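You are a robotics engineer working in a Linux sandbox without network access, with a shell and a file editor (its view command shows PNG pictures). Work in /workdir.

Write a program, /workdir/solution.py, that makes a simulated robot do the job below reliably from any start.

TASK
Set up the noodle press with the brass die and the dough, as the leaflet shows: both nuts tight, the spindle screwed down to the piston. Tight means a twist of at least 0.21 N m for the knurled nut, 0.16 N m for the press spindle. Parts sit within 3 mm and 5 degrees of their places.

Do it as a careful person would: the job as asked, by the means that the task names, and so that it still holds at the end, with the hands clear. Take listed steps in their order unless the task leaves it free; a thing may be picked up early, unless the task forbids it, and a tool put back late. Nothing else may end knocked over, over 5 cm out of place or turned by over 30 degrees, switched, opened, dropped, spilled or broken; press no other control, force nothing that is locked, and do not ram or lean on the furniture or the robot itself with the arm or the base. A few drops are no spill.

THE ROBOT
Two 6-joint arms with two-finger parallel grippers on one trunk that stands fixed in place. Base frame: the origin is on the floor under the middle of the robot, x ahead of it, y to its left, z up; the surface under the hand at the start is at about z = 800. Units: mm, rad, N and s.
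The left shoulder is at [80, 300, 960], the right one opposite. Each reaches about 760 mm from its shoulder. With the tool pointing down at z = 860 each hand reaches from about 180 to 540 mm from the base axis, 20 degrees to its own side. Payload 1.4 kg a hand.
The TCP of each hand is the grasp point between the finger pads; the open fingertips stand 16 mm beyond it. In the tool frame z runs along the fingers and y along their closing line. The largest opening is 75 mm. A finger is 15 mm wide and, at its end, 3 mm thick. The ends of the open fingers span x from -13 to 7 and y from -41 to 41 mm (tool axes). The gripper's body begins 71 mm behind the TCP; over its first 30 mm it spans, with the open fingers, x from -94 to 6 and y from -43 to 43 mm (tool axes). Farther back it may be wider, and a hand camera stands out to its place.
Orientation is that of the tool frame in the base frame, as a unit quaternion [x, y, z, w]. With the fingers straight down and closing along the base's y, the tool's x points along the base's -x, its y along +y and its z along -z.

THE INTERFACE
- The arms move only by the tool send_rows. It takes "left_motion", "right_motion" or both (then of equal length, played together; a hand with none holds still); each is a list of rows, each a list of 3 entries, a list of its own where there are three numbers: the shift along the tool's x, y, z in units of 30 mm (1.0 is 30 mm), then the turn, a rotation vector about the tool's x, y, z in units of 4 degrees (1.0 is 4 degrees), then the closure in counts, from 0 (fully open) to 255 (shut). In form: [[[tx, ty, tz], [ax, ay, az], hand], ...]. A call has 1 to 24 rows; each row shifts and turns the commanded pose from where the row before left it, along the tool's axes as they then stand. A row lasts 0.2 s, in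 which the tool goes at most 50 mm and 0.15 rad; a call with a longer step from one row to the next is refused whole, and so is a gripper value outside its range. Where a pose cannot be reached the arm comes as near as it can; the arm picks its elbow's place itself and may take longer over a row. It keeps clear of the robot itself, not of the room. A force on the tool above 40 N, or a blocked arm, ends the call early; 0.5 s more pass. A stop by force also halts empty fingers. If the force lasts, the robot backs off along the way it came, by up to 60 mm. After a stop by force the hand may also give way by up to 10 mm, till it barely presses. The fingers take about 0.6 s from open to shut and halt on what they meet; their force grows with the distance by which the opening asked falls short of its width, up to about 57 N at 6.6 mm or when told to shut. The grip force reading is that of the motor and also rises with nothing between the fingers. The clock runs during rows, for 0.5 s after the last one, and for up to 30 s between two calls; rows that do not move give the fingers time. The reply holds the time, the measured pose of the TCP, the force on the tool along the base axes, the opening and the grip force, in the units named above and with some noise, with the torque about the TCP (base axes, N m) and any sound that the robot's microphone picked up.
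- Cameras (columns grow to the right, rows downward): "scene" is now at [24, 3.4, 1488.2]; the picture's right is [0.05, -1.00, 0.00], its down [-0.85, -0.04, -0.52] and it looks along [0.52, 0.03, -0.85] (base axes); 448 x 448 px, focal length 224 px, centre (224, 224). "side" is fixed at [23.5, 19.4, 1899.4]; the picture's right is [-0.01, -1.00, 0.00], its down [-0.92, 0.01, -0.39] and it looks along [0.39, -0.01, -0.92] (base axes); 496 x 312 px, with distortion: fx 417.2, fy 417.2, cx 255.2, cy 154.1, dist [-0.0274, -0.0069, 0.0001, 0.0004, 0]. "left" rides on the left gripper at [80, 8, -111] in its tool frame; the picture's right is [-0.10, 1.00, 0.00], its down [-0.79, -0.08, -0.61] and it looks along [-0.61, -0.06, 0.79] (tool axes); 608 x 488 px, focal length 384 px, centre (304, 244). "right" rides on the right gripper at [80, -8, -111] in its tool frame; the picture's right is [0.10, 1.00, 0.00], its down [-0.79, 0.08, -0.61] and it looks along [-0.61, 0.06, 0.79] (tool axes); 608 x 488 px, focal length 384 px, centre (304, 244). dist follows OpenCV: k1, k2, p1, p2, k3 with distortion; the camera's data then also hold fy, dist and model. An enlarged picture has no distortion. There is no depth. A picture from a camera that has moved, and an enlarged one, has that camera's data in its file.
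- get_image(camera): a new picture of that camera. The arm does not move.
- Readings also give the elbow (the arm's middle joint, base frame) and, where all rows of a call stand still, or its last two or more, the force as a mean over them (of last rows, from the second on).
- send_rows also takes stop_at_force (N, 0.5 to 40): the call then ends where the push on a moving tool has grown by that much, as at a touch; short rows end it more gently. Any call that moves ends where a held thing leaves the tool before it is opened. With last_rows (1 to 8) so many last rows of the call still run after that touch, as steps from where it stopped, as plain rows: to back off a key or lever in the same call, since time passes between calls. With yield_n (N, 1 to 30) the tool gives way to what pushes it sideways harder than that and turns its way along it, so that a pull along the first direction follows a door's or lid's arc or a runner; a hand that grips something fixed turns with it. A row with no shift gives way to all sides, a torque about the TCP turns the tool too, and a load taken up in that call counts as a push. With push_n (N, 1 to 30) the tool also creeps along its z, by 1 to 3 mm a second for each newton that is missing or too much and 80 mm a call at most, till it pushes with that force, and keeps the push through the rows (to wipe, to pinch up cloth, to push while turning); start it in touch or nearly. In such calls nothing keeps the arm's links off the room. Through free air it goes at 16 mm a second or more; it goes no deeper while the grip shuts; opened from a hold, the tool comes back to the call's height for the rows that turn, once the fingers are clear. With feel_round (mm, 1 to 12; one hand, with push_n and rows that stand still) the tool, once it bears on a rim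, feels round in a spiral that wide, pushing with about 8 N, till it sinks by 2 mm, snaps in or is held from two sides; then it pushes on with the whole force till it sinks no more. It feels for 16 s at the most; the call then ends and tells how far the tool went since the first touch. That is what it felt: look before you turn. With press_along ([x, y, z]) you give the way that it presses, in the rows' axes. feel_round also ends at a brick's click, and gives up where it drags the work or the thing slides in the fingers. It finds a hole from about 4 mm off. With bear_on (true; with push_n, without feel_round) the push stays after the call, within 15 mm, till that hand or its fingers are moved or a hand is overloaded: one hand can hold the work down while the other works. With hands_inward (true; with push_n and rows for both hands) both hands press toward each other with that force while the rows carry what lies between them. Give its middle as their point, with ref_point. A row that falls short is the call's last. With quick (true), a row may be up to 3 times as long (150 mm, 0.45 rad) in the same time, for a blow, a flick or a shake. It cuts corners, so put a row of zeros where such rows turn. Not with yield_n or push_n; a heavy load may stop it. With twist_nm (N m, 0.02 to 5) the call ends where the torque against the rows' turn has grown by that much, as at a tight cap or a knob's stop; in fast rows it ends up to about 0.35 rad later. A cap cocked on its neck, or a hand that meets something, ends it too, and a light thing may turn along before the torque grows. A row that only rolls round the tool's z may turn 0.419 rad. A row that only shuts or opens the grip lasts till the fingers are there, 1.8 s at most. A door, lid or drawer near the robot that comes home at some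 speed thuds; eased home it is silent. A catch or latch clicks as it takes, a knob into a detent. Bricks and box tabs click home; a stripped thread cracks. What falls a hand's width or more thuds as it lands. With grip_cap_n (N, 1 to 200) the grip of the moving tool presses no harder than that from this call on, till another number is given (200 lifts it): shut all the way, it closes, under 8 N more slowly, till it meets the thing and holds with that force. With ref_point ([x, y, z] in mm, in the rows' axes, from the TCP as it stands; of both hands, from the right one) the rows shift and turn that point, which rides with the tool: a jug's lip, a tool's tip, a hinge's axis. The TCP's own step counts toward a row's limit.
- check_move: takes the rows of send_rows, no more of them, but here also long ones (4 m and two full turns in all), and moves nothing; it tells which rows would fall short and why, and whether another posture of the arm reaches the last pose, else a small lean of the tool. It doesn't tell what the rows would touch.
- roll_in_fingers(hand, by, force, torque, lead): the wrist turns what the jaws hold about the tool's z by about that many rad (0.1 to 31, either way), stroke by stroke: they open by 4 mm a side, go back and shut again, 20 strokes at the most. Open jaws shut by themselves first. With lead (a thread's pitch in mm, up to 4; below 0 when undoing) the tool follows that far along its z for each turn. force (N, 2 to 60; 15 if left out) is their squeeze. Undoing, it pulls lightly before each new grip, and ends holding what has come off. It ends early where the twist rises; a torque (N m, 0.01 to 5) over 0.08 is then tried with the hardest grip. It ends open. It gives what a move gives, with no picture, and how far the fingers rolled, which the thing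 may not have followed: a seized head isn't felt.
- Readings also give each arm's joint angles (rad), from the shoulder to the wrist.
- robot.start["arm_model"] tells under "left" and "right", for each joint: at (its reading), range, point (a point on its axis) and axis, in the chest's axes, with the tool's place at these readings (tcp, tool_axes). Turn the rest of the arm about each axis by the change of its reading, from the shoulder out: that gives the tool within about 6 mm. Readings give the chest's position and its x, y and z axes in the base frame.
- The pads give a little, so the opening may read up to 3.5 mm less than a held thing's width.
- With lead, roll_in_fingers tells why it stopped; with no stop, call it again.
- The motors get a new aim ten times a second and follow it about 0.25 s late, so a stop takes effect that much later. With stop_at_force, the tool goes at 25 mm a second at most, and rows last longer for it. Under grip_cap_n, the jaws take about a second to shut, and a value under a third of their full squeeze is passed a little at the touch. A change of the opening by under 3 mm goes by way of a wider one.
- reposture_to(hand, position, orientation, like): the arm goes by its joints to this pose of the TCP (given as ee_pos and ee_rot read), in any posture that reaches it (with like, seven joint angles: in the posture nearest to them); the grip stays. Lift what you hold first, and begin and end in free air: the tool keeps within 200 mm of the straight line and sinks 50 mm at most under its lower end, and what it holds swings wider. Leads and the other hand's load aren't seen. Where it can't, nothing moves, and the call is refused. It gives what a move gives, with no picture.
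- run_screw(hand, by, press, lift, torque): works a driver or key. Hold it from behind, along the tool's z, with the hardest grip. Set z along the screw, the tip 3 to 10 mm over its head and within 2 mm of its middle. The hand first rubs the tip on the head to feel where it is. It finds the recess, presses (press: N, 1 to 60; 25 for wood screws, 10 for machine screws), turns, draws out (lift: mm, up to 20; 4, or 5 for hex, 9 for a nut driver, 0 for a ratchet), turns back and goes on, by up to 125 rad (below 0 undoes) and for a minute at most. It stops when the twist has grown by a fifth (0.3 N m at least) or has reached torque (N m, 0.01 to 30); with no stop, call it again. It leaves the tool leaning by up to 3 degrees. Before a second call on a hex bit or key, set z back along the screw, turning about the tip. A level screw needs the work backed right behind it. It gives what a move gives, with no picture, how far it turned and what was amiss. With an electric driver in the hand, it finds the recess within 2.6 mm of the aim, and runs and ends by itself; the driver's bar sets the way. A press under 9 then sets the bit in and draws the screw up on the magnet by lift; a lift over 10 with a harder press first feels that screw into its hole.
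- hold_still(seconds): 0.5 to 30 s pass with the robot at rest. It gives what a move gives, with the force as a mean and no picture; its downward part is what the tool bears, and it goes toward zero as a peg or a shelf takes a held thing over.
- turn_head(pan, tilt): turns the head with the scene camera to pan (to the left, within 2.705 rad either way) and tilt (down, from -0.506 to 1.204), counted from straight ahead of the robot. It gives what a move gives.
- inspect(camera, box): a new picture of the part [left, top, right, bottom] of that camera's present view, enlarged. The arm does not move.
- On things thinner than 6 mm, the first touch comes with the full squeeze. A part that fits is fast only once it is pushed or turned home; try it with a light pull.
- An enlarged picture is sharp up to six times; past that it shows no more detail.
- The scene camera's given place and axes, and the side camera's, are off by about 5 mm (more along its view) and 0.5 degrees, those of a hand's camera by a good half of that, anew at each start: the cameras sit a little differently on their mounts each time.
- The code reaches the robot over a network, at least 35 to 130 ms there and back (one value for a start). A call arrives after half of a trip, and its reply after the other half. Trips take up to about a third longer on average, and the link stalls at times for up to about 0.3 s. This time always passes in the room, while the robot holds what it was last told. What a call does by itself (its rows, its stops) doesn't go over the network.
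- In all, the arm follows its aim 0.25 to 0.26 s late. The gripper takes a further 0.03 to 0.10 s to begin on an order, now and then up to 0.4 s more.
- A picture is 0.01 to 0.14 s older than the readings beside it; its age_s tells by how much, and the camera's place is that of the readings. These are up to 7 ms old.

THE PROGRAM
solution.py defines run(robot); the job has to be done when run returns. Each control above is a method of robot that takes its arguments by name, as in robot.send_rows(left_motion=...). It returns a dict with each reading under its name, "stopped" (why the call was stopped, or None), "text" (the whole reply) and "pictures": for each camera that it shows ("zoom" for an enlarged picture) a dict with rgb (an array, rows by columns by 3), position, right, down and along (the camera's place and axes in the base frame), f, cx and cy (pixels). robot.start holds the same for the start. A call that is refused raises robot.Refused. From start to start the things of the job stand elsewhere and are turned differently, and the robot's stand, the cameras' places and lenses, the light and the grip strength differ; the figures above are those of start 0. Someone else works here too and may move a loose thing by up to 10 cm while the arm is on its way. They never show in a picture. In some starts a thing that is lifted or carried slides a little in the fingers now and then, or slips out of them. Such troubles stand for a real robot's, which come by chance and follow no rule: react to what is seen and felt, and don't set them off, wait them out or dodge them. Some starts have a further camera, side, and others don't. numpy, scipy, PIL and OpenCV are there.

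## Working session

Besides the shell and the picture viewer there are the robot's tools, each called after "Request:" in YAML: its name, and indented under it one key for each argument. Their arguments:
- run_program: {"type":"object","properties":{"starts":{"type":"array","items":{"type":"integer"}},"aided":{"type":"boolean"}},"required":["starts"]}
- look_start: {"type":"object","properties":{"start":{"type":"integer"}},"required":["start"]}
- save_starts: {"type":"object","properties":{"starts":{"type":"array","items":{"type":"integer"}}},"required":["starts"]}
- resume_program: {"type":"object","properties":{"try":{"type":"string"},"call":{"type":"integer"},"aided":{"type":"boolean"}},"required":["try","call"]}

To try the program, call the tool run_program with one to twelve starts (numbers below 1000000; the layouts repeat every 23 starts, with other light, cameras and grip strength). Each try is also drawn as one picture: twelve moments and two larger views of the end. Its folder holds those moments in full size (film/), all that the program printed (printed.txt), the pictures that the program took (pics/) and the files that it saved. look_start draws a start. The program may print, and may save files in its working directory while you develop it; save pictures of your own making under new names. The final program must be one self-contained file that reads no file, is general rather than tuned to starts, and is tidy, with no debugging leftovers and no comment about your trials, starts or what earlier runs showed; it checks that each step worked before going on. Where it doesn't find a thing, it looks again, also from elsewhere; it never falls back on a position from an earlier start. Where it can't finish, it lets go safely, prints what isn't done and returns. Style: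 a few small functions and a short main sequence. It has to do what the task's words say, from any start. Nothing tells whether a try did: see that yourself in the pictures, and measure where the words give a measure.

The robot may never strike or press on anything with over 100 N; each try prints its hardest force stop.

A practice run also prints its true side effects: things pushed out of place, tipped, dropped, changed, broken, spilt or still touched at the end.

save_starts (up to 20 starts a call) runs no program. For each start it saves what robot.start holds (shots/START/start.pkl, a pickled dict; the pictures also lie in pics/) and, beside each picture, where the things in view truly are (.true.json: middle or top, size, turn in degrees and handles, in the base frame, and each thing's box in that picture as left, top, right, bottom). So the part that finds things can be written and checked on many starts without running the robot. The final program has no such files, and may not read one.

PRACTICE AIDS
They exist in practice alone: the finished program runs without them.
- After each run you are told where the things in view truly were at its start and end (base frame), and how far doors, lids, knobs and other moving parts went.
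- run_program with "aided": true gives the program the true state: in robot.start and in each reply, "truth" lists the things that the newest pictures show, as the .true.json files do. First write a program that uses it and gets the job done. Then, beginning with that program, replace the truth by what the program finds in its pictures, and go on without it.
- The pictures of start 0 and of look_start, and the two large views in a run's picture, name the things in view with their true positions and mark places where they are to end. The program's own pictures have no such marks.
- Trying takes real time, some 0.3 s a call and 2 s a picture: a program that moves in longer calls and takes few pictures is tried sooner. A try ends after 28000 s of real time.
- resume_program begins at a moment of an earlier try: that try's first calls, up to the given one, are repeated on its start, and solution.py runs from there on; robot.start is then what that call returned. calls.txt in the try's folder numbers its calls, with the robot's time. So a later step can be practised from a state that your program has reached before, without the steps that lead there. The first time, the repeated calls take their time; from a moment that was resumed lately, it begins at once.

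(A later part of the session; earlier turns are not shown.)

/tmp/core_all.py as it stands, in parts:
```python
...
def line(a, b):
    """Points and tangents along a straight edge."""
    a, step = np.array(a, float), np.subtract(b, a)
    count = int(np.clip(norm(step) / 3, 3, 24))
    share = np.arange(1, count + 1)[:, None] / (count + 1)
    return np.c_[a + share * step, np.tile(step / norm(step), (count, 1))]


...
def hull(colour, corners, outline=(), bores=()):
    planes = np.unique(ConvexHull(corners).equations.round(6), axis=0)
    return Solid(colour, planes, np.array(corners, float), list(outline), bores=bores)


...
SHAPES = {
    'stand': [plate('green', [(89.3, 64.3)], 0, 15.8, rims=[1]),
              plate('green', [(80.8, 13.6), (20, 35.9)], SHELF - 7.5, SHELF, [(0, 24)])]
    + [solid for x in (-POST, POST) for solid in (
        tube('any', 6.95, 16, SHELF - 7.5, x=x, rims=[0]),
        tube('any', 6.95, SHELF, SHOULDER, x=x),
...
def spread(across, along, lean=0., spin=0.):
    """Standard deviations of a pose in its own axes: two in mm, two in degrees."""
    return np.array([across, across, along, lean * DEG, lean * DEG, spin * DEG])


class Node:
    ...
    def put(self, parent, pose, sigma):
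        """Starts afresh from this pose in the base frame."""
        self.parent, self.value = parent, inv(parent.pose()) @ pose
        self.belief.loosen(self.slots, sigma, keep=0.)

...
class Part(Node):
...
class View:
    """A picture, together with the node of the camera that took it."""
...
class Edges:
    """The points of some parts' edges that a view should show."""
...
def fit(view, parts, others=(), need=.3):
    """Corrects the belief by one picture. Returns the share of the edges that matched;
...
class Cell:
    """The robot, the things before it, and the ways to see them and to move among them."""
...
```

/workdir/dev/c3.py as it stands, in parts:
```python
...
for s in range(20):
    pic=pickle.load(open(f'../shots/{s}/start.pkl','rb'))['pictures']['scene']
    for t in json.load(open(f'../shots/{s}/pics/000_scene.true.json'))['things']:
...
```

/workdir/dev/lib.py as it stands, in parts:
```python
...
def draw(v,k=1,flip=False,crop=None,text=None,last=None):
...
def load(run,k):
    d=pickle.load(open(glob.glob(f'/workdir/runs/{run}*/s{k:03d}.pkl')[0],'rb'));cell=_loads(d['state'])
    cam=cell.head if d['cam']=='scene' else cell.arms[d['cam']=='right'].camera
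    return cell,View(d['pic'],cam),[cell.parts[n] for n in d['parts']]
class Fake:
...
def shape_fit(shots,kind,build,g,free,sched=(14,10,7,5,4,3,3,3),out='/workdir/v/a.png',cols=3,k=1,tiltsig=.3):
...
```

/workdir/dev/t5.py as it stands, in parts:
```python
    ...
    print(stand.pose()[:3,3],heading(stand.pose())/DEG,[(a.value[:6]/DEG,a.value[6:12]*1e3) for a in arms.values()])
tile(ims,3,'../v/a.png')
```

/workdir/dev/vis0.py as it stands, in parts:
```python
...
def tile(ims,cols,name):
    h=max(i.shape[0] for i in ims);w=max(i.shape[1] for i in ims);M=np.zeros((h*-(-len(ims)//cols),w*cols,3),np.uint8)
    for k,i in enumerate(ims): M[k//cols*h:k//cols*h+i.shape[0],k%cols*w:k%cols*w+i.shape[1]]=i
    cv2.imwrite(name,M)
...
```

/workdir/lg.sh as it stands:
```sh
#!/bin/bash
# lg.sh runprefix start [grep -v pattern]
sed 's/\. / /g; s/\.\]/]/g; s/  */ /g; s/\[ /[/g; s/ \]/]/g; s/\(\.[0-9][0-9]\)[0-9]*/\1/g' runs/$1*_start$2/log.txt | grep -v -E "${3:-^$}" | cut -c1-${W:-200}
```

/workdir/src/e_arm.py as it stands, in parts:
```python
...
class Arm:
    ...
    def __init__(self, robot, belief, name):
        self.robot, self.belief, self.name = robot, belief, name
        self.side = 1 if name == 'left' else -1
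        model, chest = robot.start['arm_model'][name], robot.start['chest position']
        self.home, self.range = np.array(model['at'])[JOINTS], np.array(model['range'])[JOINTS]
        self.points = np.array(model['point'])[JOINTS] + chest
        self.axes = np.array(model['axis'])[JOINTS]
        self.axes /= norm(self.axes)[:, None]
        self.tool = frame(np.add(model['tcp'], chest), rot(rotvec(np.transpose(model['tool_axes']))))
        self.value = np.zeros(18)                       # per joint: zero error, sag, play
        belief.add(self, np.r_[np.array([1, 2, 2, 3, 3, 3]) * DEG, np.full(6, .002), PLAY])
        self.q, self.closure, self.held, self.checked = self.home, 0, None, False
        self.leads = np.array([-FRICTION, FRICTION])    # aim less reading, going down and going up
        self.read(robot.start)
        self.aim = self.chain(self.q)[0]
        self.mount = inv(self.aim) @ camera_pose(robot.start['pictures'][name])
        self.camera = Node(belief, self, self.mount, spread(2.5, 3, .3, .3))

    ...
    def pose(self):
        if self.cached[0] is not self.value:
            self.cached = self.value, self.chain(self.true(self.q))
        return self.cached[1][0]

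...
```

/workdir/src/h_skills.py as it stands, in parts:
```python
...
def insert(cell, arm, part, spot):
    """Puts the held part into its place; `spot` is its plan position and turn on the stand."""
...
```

```bash
cd /workdir; ./lg.sh 013 12 | grep fit; cd runs/013_start12; python3 - <<'E'
import cv2,sys
sys.path.insert(0,'/workdir/dev')
from vis0 import tile
tile([cv2.imread('f%03d.jpg'%k)[130:488,60:560] for k in (3,5,6,8,9,10,11,12)][:6]+[cv2.imread('f%03d.jpg'%k)[130:488,60:560] for k in (11,)]+[cv2.imread('../013_start2/f%03d.jpg'%k)[130:488,60:560] for k in (2,3)],3,'/workdir/v/a.png')
E
```

```text
 13 #10 fit 0 scene f1093 stand q 0.71 z 1.0 [-6.1 -3.3 2.5]
 18 #12 fit 1 left f383 stand q 0.74 z 1.4 [0.3 0.1 1.7]
 23 #15 fit 2 left f383 die q 0.64 z 0.9 [-2.7 0.4 2.3]
 26 #17 fit 3 left f383 die q 0.57 z 1.0 [0.9 1.3 -0.5]
 29 #19 fit 4 left f383 die q 0.49 z 2.3 [0.6 0.1 -0.1]
 34 #23 fit 5 left f383 die q 0.47 z 1.1 [-2.9 0.2 -0.4]
 39 #25 fit 6 left f383 stand q 0.62 z 2.8 [-1.2 4.9 2]
 39 #26 fit 7 left f383 die q 0.57 z 0.4 [-0.2 -0 0.3]
 42 #28 fit 8 left f383 die+stand q 0.61 z 1.2 [-0 -0 0.2] [0.2 0.4 0.2]
 46 #31 fit 9 left f383 die+stand q 0.60 z 1.9 [-0 -0 0.1] [-0.3 -0.4 -0.4]
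 49 #33 fit 10 left f383 die+stand q 0.54 z 1.5 [-0.1 -0.1 0.2] [-0.4 -0.3 0.4]
 68 #36 fit 11 left f383 die+stand q 0.55 z 1.9 [-0.2 -0.4 -0] [0.6 0.8 -0.2]
 74 #40 fit 12 left f383 stand+die q 0.65 z 3.2 [1.1 -1.4 -1.6] [0.7 -1.8 -1.6]
```

View /workdir/v/a.png

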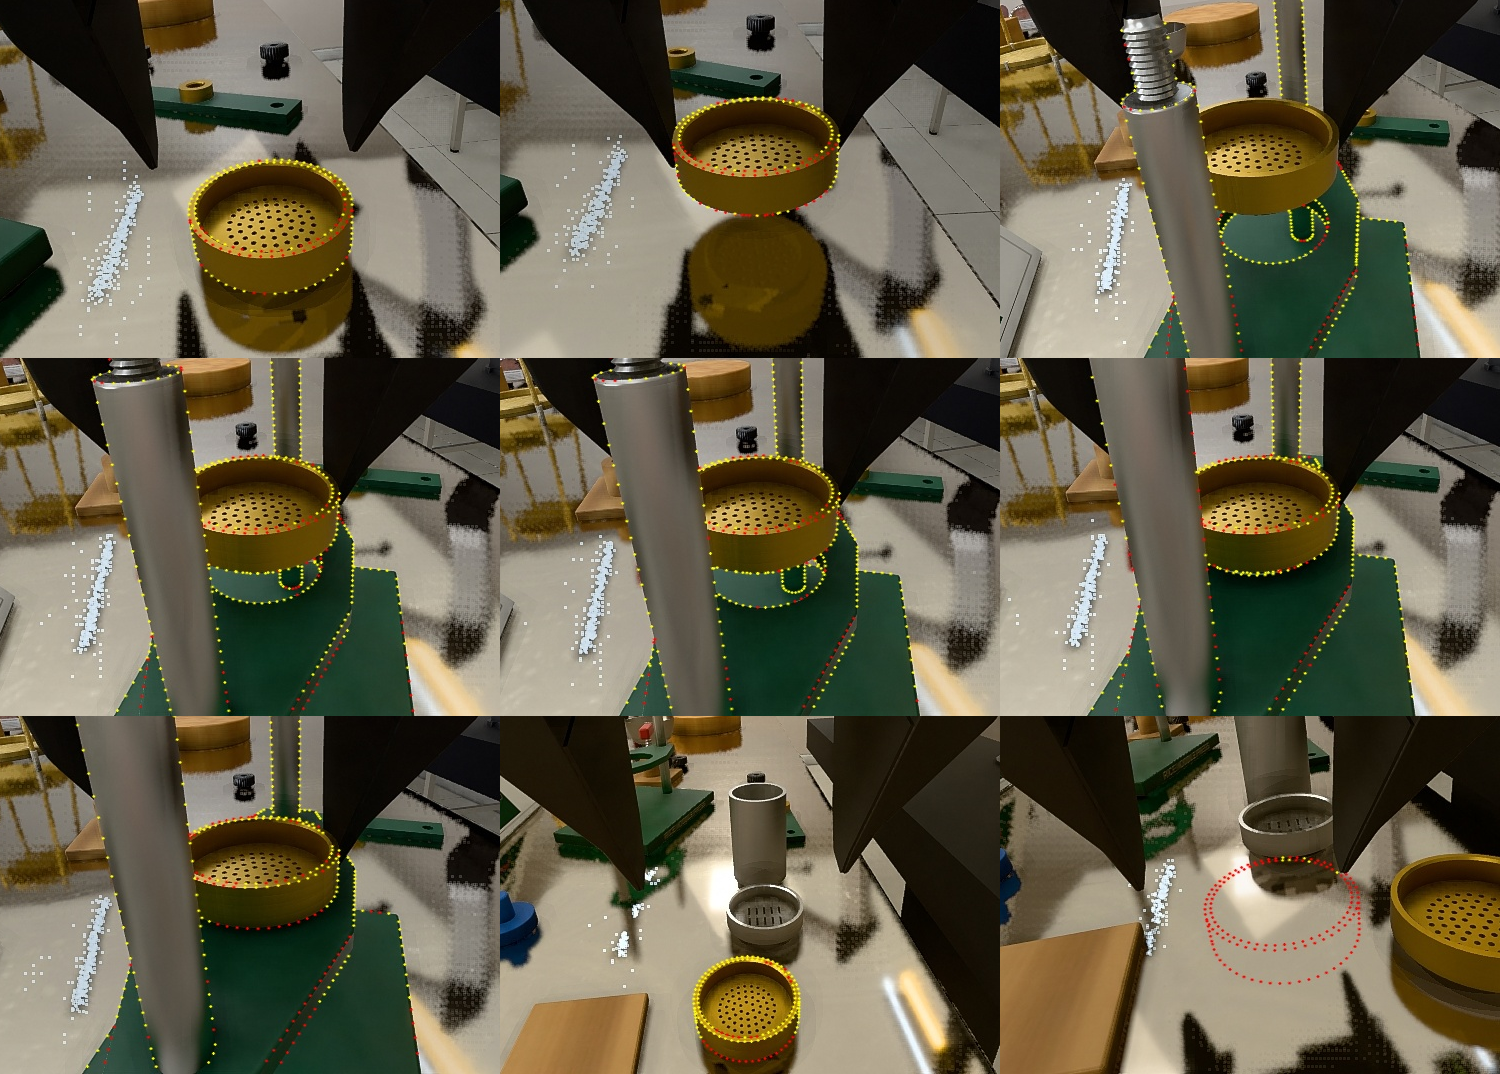

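```bash
cd /workdir/dev; cat > c4.py <<'E'
from lib import *
def fingers(g,o=75):
    out=[]
    for s in (-1,1):
        h=o/2
        far=[(g['x0'],s*h,g['z0']),(g['x1'],s*h,-8),(g['x2'],s*h,-40)]
        near=[(7,s*(h+g['t0']),g['z0']),(7,s*(h+g['t1']),g['z1']),(7,s*(h+g['t2']),-30)]
        E=[line(a,b) for p in (far,near) for a,b in zip(p,p[1:])]
        so=hull('any',[(0,0,-500),(1,0,-500),(0,1,-500),(0,0,-501)],E);out.append(so)
    return out
shots=[]
for s in range(20):
    st=pickle.load(open(f'../shots/{s}/start.pkl','rb'));rb=Fake(st);rb.turn_head=lambda **k:1;rb.get_image=lambda camera:st
    for i in (0,1):
        cell=Cell(rb);arm=cell.arms[i];v=View(st['pictures'][arm.name],arm.camera);cell.arms=[]
        p=Part(cell.belief,'f','f');p.put(arm,arm.pose(),spread(2.5,3,.3,.3));shots.append((cell,v,p))
g=dict(x0=-3,z0=15.5,x1=-23,x2=-44,t0=3,t1=9,z1=-8,t2=19)
SHAPES['f']=fingers(g)
ims=[draw(v,k=2,flip=True,crop=(130,150,480,400),last=[(Edges(v,[p]),np.ones(999),0)]) for c,v,p in shots[:2]]
for c,v,p in shots: fit(v,[p],[],0)
g,i=shape_fit(shots,'f',fingers,g,['x0','x1','x2','t0','t1','t2','z1'],sched=(6,5,4,3,3,2,2,2,2))
print('mean offset',np.mean([p.value[:3,3] for c,v,p in shots],0),np.std([p.value[:3,3] for c,v,p in shots],0))
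ims+=[draw(v,k=2,flip=True,crop=(130,150,480,400)) for c,v,p in shots[:2]]
tile(ims,2,'../v/a.png')
E
python3 c4.py
```

```text
f {'x0': -7.56, 'z0': 15.5, 'x1': -24.54, 'x2': -45.5, 't0': 2.56, 't1': 7.11, 'z1': -9.77, 't2': 15.67} [0.75, 0.67, 0.76, 0.72, 0.76, 0.67, 0.73, 0.72, 0.73, 0.67, 0.74, 0.68, 0.67, 0.62, 0.69, 0.73, 0.71, 0.68, 0.75, 0.7, 0.68, 0.7, 0.66, 0.55, 0.69, 0.67, 0.8, 0.72, 0.68, 0.71, 0.73, 0.66, 0.72, 0.62, 0.75, 0.75, 0.72, 0.7, 0.63, 0.78]
mean offset [ 0.8   0.09 -1.46] [0.98 0.92 1.26]
```

View /workdir/v/a.png

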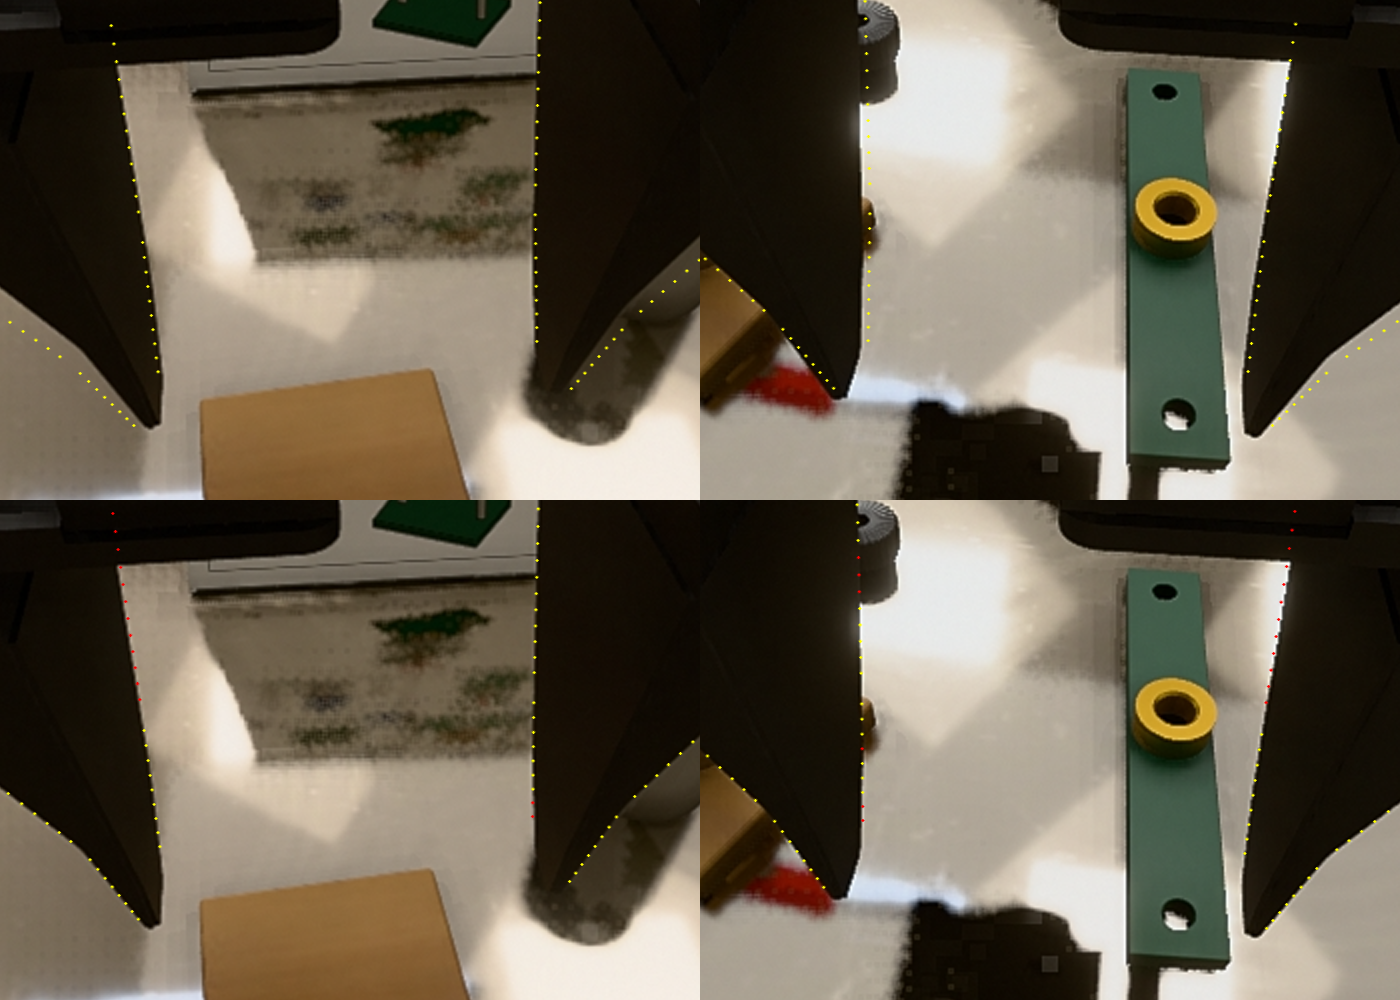

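```bash
cd /workdir && ls && wc -l src/*.py dev/*.py && cat src/a_geometry.py src/b_parts.py src/c_belief.py
```

```text
build.py
dev
kin.py
lg.sh
mont.py
pics
runs
shots
solution.py
src
start0
v
  164 src/a_geometry.py
   69 src/b_parts.py
   83 src/c_belief.py
  186 src/d_vision.py
  234 src/e_arm.py
  112 src/f_cell.py
   56 src/g_plan.py
  118 src/h_skills.py
   39 dev/base0.py
   19 dev/c1.py
   23 dev/c2.py
   30 dev/c3.py
   24 dev/c4.py
   22 dev/e1.py
   26 dev/e2.py
   36 dev/e3.py
   30 dev/e4.py
   11 dev/j1.py
   24 dev/kin0.py
   45 dev/lib.py
   29 dev/m1.py
   22 dev/m2.py
    5 dev/m3.py
   20 dev/p1.py
   36 dev/sim.py
    7 dev/t1.py
   12 dev/t2.py
   36 dev/t3.py
   16 dev/t4.py
   17 dev/t5.py
  101 dev/tail.py
  129 dev/vis0.py
 1781 total
"""Sets up the noodle press: die, barrel, dough, piston, yoke, both nuts, spindle.

Every part has a small solid model. Its edges are matched in the pictures, and one Kalman
filter holds the poses of the parts together with the errors of the arms and the cameras.
The top of the press is too high for an upright tool, so the hands lean and turn the nuts
and the spindle in strokes about the thread's own axis.  Units: mm, rad, N.
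"""
import cv2
import numpy as np
from scipy.linalg import block_diag
from scipy.spatial import ConvexHull
from scipy.spatial.transform import Rotation

DEG = np.pi / 180
UP = np.array([0., 0., 1.])
TABLE = 800.
ORIGIN = np.array([400., 0., 900.])     # twists are taken about this point


class Failed(Exception):
    """A step that could not be done."""


# ---------------------------------------------------------------- frames

def norm(v):
    return np.linalg.norm(v, axis=-1)


def rot(vector):
    return Rotation.from_rotvec(vector).as_matrix()


def rotvec(R):
    return Rotation.from_matrix(R).as_rotvec()


def frame(position=(0, 0, 0), R=np.eye(3)):
    T = np.eye(4)
    T[:3, :3], T[:3, 3] = R, position
    return T


def inv(T):
    return np.linalg.inv(T)


def apply(T, points):
    return np.asarray(points, float) @ np.swapaxes(T[..., :3, :3], -1, -2) + \
        (T[:3, 3] if T.ndim == 2 else T[:, None, :3, 3])


def turned(angle):
    return frame(R=rot(angle * UP))


def raised(T, height):
    return frame(height * UP) @ T


def heading(T):
    return np.arctan2(T[1, 0], T[0, 0])


def tilt(T):
    return np.arccos(np.clip(T[2, 2], -1, 1))


def between(A, B, share):
    turn = rotvec(B[:3, :3] @ A[:3, :3].T)
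    return frame(A[:3, 3] + share * (B[:3, 3] - A[:3, 3]), rot(share * turn) @ A[:3, :3])


# ---------------------------------------------------------------- solids

def ring(x, radius, z):
    """Points and tangents along a level circle."""
    t = np.linspace(0, 2 * np.pi, 56 if radius > 10 else 20, endpoint=False)
    return np.c_[x + radius * np.cos(t), radius * np.sin(t), z + 0 * t,
                 -np.sin(t), np.cos(t), 0 * t]


def line(a, b):
    """Points and tangents along a straight edge."""
    a, step = np.array(a, float), np.subtract(b, a)
    count = int(np.clip(norm(step) / 3, 3, 24))
    share = np.arange(1, count + 1)[:, None] / (count + 1)
    return np.c_[a + share * step, np.tile(step / norm(step), (count, 1))]


def cylinder_span(x, radius, start, way):
    """Where rays enter and leave an endless upright cylinder."""
    p, d = start[:, :2] - (x, 0), way[:, :2]
    a, b = (d * d).sum(1) + 1e-12, (p * d).sum(1)
    half = np.sqrt(np.maximum(b * b - a * ((p * p).sum(1) - radius ** 2), 0))
    return (-b - half) / a, (-b + half) / a


class Solid:
    """A convex body within planes and, if it has a radius, a cylinder; it may have bores."""

    def __init__(self, colour, planes, corners, outline, radius=0, x=0, bores=()):
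        self.colour, self.planes, self.corners = colour, np.array(planes, float), corners
        self.outline, self.radius, self.x, self.bores = outline, radius, x, bores

    def edges(self, eye):
        if not self.radius:
            return self.outline
        dx, dy = eye[0] - self.x, eye[1]
        side = np.arccos(min(1, self.radius / np.hypot(dx, dy)))
        low, high = self.corners[:, 2].min(), self.corners[:, 2].max()
        feet = [(self.x + self.radius * np.cos(t), self.radius * np.sin(t))
                for t in np.arctan2(dy, dx) + np.array([side, -side])]
        return self.outline + [line((*p, low), (*p, high)) for p in feet if high - low > 3]

    def blocks(self, start, way):
        rate = way @ self.planes[:, :3].T + 1e-12
        t = -(start @ self.planes[:, :3].T + self.planes[:, 3] + .05) / rate
        enter = np.where(rate < 0, t, 0).max(1).clip(0)
        leave = np.where(rate > 0, t, 1e4).min(1)
        if self.radius:
            first, last = cylinder_span(self.x, self.radius - .05, start, way)
            enter, leave = np.maximum(enter, first), np.minimum(leave, last)
        hit = leave - enter > .3
        for x, radius in self.bores:
            first, last = cylinder_span(x, radius + .05, start, way)
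            hit &= (first > enter + .2) | (last < leave - .2)
        return hit

    def distance(self, points):
        depth = points @ self.planes[:, :3].T + self.planes[:, 3]
        if self.radius:
            side = norm(points[..., :2] - (self.x, 0)) - self.radius
            depth = np.stack([depth.max(-1), side], -1)
        else:
            low, high = self.corners.min(0), self.corners.max(0)
            boxed = norm(np.maximum(np.maximum(low - points, points - high), 0))
            return np.where(boxed > 0, np.maximum(boxed, depth.max(-1)), depth.max(-1))
        return norm(depth.clip(0)) + depth.max(-1).clip(max=0)


def tube(colour, radius, low, high, bore=0, x=0, rims=(0, 1)):
    levels = [(low, high)[i] for i in rims]
    outline = [ring(x, r, z) for r in (radius, bore) if r for z in levels]
    corners = np.vstack([ring(x, radius, z)[::4, :3] for z in (low, high)])
    return Solid(colour, [(0, 0, 1, -high), (0, 0, -1, low)], corners, outline,
                 radius, x, [(x, bore)] if bore else [])


def plate(colour, quarter, low, high, bores=(), rims=(0, 1)):
    """A prism whose plan is the given quarter, mirrored both ways."""
    q = np.array(quarter, float)
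    plan = np.r_[q, q[::-1] * (-1, 1), -q, q[::-1] * (1, -1)]
    levels = [(low, high)[i] for i in rims]
    outline = [ring(x, r, z) for x, r in bores for z in levels]
    for a, b in zip(plan, np.roll(plan, -1, 0)):
        outline += [line((*a, z), (*b, z)) for z in levels]
    return hull(colour, [(*p, z) for p in plan for z in (low, high)], outline, bores)


def hull(colour, corners, outline=(), bores=()):
    planes = np.unique(ConvexHull(corners).equations.round(6), axis=0)
    return Solid(colour, planes, np.array(corners, float), list(outline), bores=bores)


# ---------------------------------------------------------------- the parts

POST, SHELF, SHOULDER, STUD = 68., 85., 174.3, 190.     # the stand: post distance and heights


def cup(colour):
    return [tube(colour, 30, 6, 21, 27.7, rims=[1]), tube(colour, 30, 6, 9, rims=[0]),
            tube(colour, 23, 0, 6, rims=[0])]


SHAPES = {
    'stand': [plate('green', [(89.3, 64.3)], 0, 15.8, rims=[1]),
              plate('green', [(80.8, 13.6), (20, 35.9)], SHELF - 7.5, SHELF, [(0, 24)])]
    + [solid for x in (-POST, POST) for solid in (
        tube('any', 6.95, 16, SHELF - 7.5, x=x, rims=[0]),
        tube('any', 6.95, SHELF, SHOULDER, x=x),
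        tube('any', 3.8, SHOULDER, STUD, x=x, rims=[]))],
    'die': cup('brass'),
    'spare die': cup('any'),
    'barrel': [tube('any', 26, 0, 85, 22.9)],
    'dough': [tube('any', 21, 3, 45), tube('any', 18, 0, 48)],
    'piston': [tube('blue', 22, 2, 14), tube('blue', 8, 14, 33.5), tube('blue', 20, 0, 2, rims=[])],
    'yoke': [plate('green', [(80.9, 13.9)], 0, 7.9, [(-POST, 4.8), (POST, 4.8)]),
             tube('brass', 13, 7.9, 18, 7.5)],
    'nut': [tube('black', 14.6, 5, 16.8, 4.15), tube('black', 10, 0, 5, rims=[0])],
    'spindle': [plate('red', [(27.5, 7.4)], 68.6, 83.4), tube('any', 5.5, 0, 68, rims=[])],
    'block': [plate('wood', [(40, 40)], 0, 12, rims=[1]), tube('wood', 16, 12, 45)],
    'board': [plate('wood', [(35, 35)], 0, 8, rims=[1])],
}

# How to hold a part: the fingertips' height on it, its width there, the squeeze.
GRIPS = {'die': (8.5, 60, 35), 'barrel': (62, 52, 45), 'dough': (33, 42, 15), 'piston': (20, 16, 30),
         'yoke': (9.5, 26, 45), 'nut': (4, 29.5, 30), 'spindle': (67, 56, 30)}

# Where a part goes, as heights on the stand: of its foot at first touch, at release and at rest.
FLOOR = SHELF + 3
SEATS = {'die': (SHELF, SHELF - 6, SHELF - 6), 'barrel': (SHELF + 15, FLOOR, FLOOR),
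         'dough': (FLOOR + 85, FLOOR + 55, FLOOR), 'piston': (FLOOR + 85, FLOOR + 66, FLOOR + 48),
         'yoke': (STUD, SHOULDER, SHOULDER), 'nut': (STUD, STUD - 2, SHOULDER + 8),
         'spindle': (SHOULDER + 18, SHOULDER + 16, FLOOR + 82)}

TIP = np.array([6.5, 0, 15.5])      # the fingers' lowest corner when the tool leans

# A finger in sections: tool z, near and far tool x, thickness.
FINGER = [(15.5, 6.5, -3, 3), (-8, 7, -23, 9), (-46, 8, -48, 26), (-70, 8, -92, 26)]


def hand_solids(opening):
    solids = [hull('black', [(x, y, z) for x in (8, -94) for y in (-62, 62) for z in (-62, -100)]),
              tube('black', 38, -250, -100, x=-42, rims=[])]
    for side in (-1, 1):
        for pair in zip(FINGER, FINGER[1:]):
            solids.append(hull('black', [(x, side * (opening / 2 + y), z)
                                         for z, near, far, thick in pair
                                         for x in (near + .7, far - .7) for y in (-.7, thick + .7)]))
    return solids



def hand_balls(opening, side):
    """Balls (x, y, z, radius) that fill the hand, its camera and its wrist."""
    levels = np.array([14, 8, 1, -8, -18, -30, -44, -58])
    near, far, thick = (np.interp(-levels, -np.array(FINGER)[:, 0], column)
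                        for column in np.array(FINGER).T[1:])
    balls = [np.c_[x, way * (opening + thick) / 2, levels, thick / 2]
             for way in (-1, 1) for x in (near - thick / 2, far + thick / 2)]
    balls += [[(x, y, -84, 23)] for x in (-74, -12) for y in (-42, 0, 42)]
    return np.vstack(balls + [[(80, 8 * side, -114, 21), (45, 0, -120, 16), (-42, 0, -135, 45)]])

# ---------------------------------------------------------------- what is known, and how well

class Belief:
    """One Gaussian over the values of all blocks (poses and arm errors)."""

    def __init__(self):
        self.blocks, self.cov = [], np.zeros((0, 0))

    def add(self, block, sigma):
        block.slots = np.arange(len(sigma)) + len(self.cov)
        self.blocks.append(block)
        self.cov = block_diag(self.cov, np.diag(np.square(sigma)))

    def loosen(self, slots, sigma, keep=1.):
        self.cov[slots] *= np.reshape(keep, (-1, 1))
        self.cov[:, slots] *= keep
        self.cov[slots, slots] += np.square(sigma)

    def root(self):
        scale = np.sqrt(np.diag(self.cov)) + 1e-12
        values, vectors = np.linalg.eigh(self.cov / np.outer(scale, scale))
        return scale[:, None] * (vectors * np.sqrt(values.clip(0)))[:, values > 1e-10]

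    def values(self):
        return [block.value for block in self.blocks]

    def set(self, values, change=None):
        for block, value in zip(self.blocks, values):
            block.value = value if change is None else block.changed(value, change[block.slots])


def spread(across, along, lean=0., spin=0.):
    """Standard deviations of a pose in its own axes: two in mm, two in degrees."""
    return np.array([across, across, along, lean * DEG, lean * DEG, spin * DEG])


class Node:
    """An uncertain pose, given in the frame of its parent."""

    def __init__(self, belief, parent, value, sigma):
        self.belief, self.parent, self.value = belief, parent, value
        belief.add(self, sigma)

    @staticmethod
    def changed(value, change):
        return value @ frame(change[:3], rot(change[3:]))

    def pose(self):
        return self.parent.pose() @ self.value if self.parent else self.value

    def jacobian(self):
        J = self.parent.jacobian() if self.parent else np.zeros((6, len(self.belief.cov)))
        T = self.pose()
        R = T[:3, :3]
        J[:, self.slots] = np.block([[R, np.cross(R.T, ORIGIN - T[:3, 3]).T], [0 * R, R]])
        return J

    def put(self, parent, pose, sigma):
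        """Starts afresh from this pose in the base frame."""
        self.parent, self.value = parent, inv(parent.pose()) @ pose
        self.belief.loosen(self.slots, sigma, keep=0.)

    def loosen(self, sigma):
        self.belief.loosen(self.slots, sigma)


class Part(Node):
    def __init__(self, belief, name, kind):
        super().__init__(belief, None, np.eye(4), np.zeros(6))
        self.name, self.kind = name, kind

    @property
    def solids(self):
        return SHAPES[self.kind]

    @property
    def known(self):
        return self.parent is not None

    def corners(self):
        return np.vstack([solid.corners for solid in self.solids])
```

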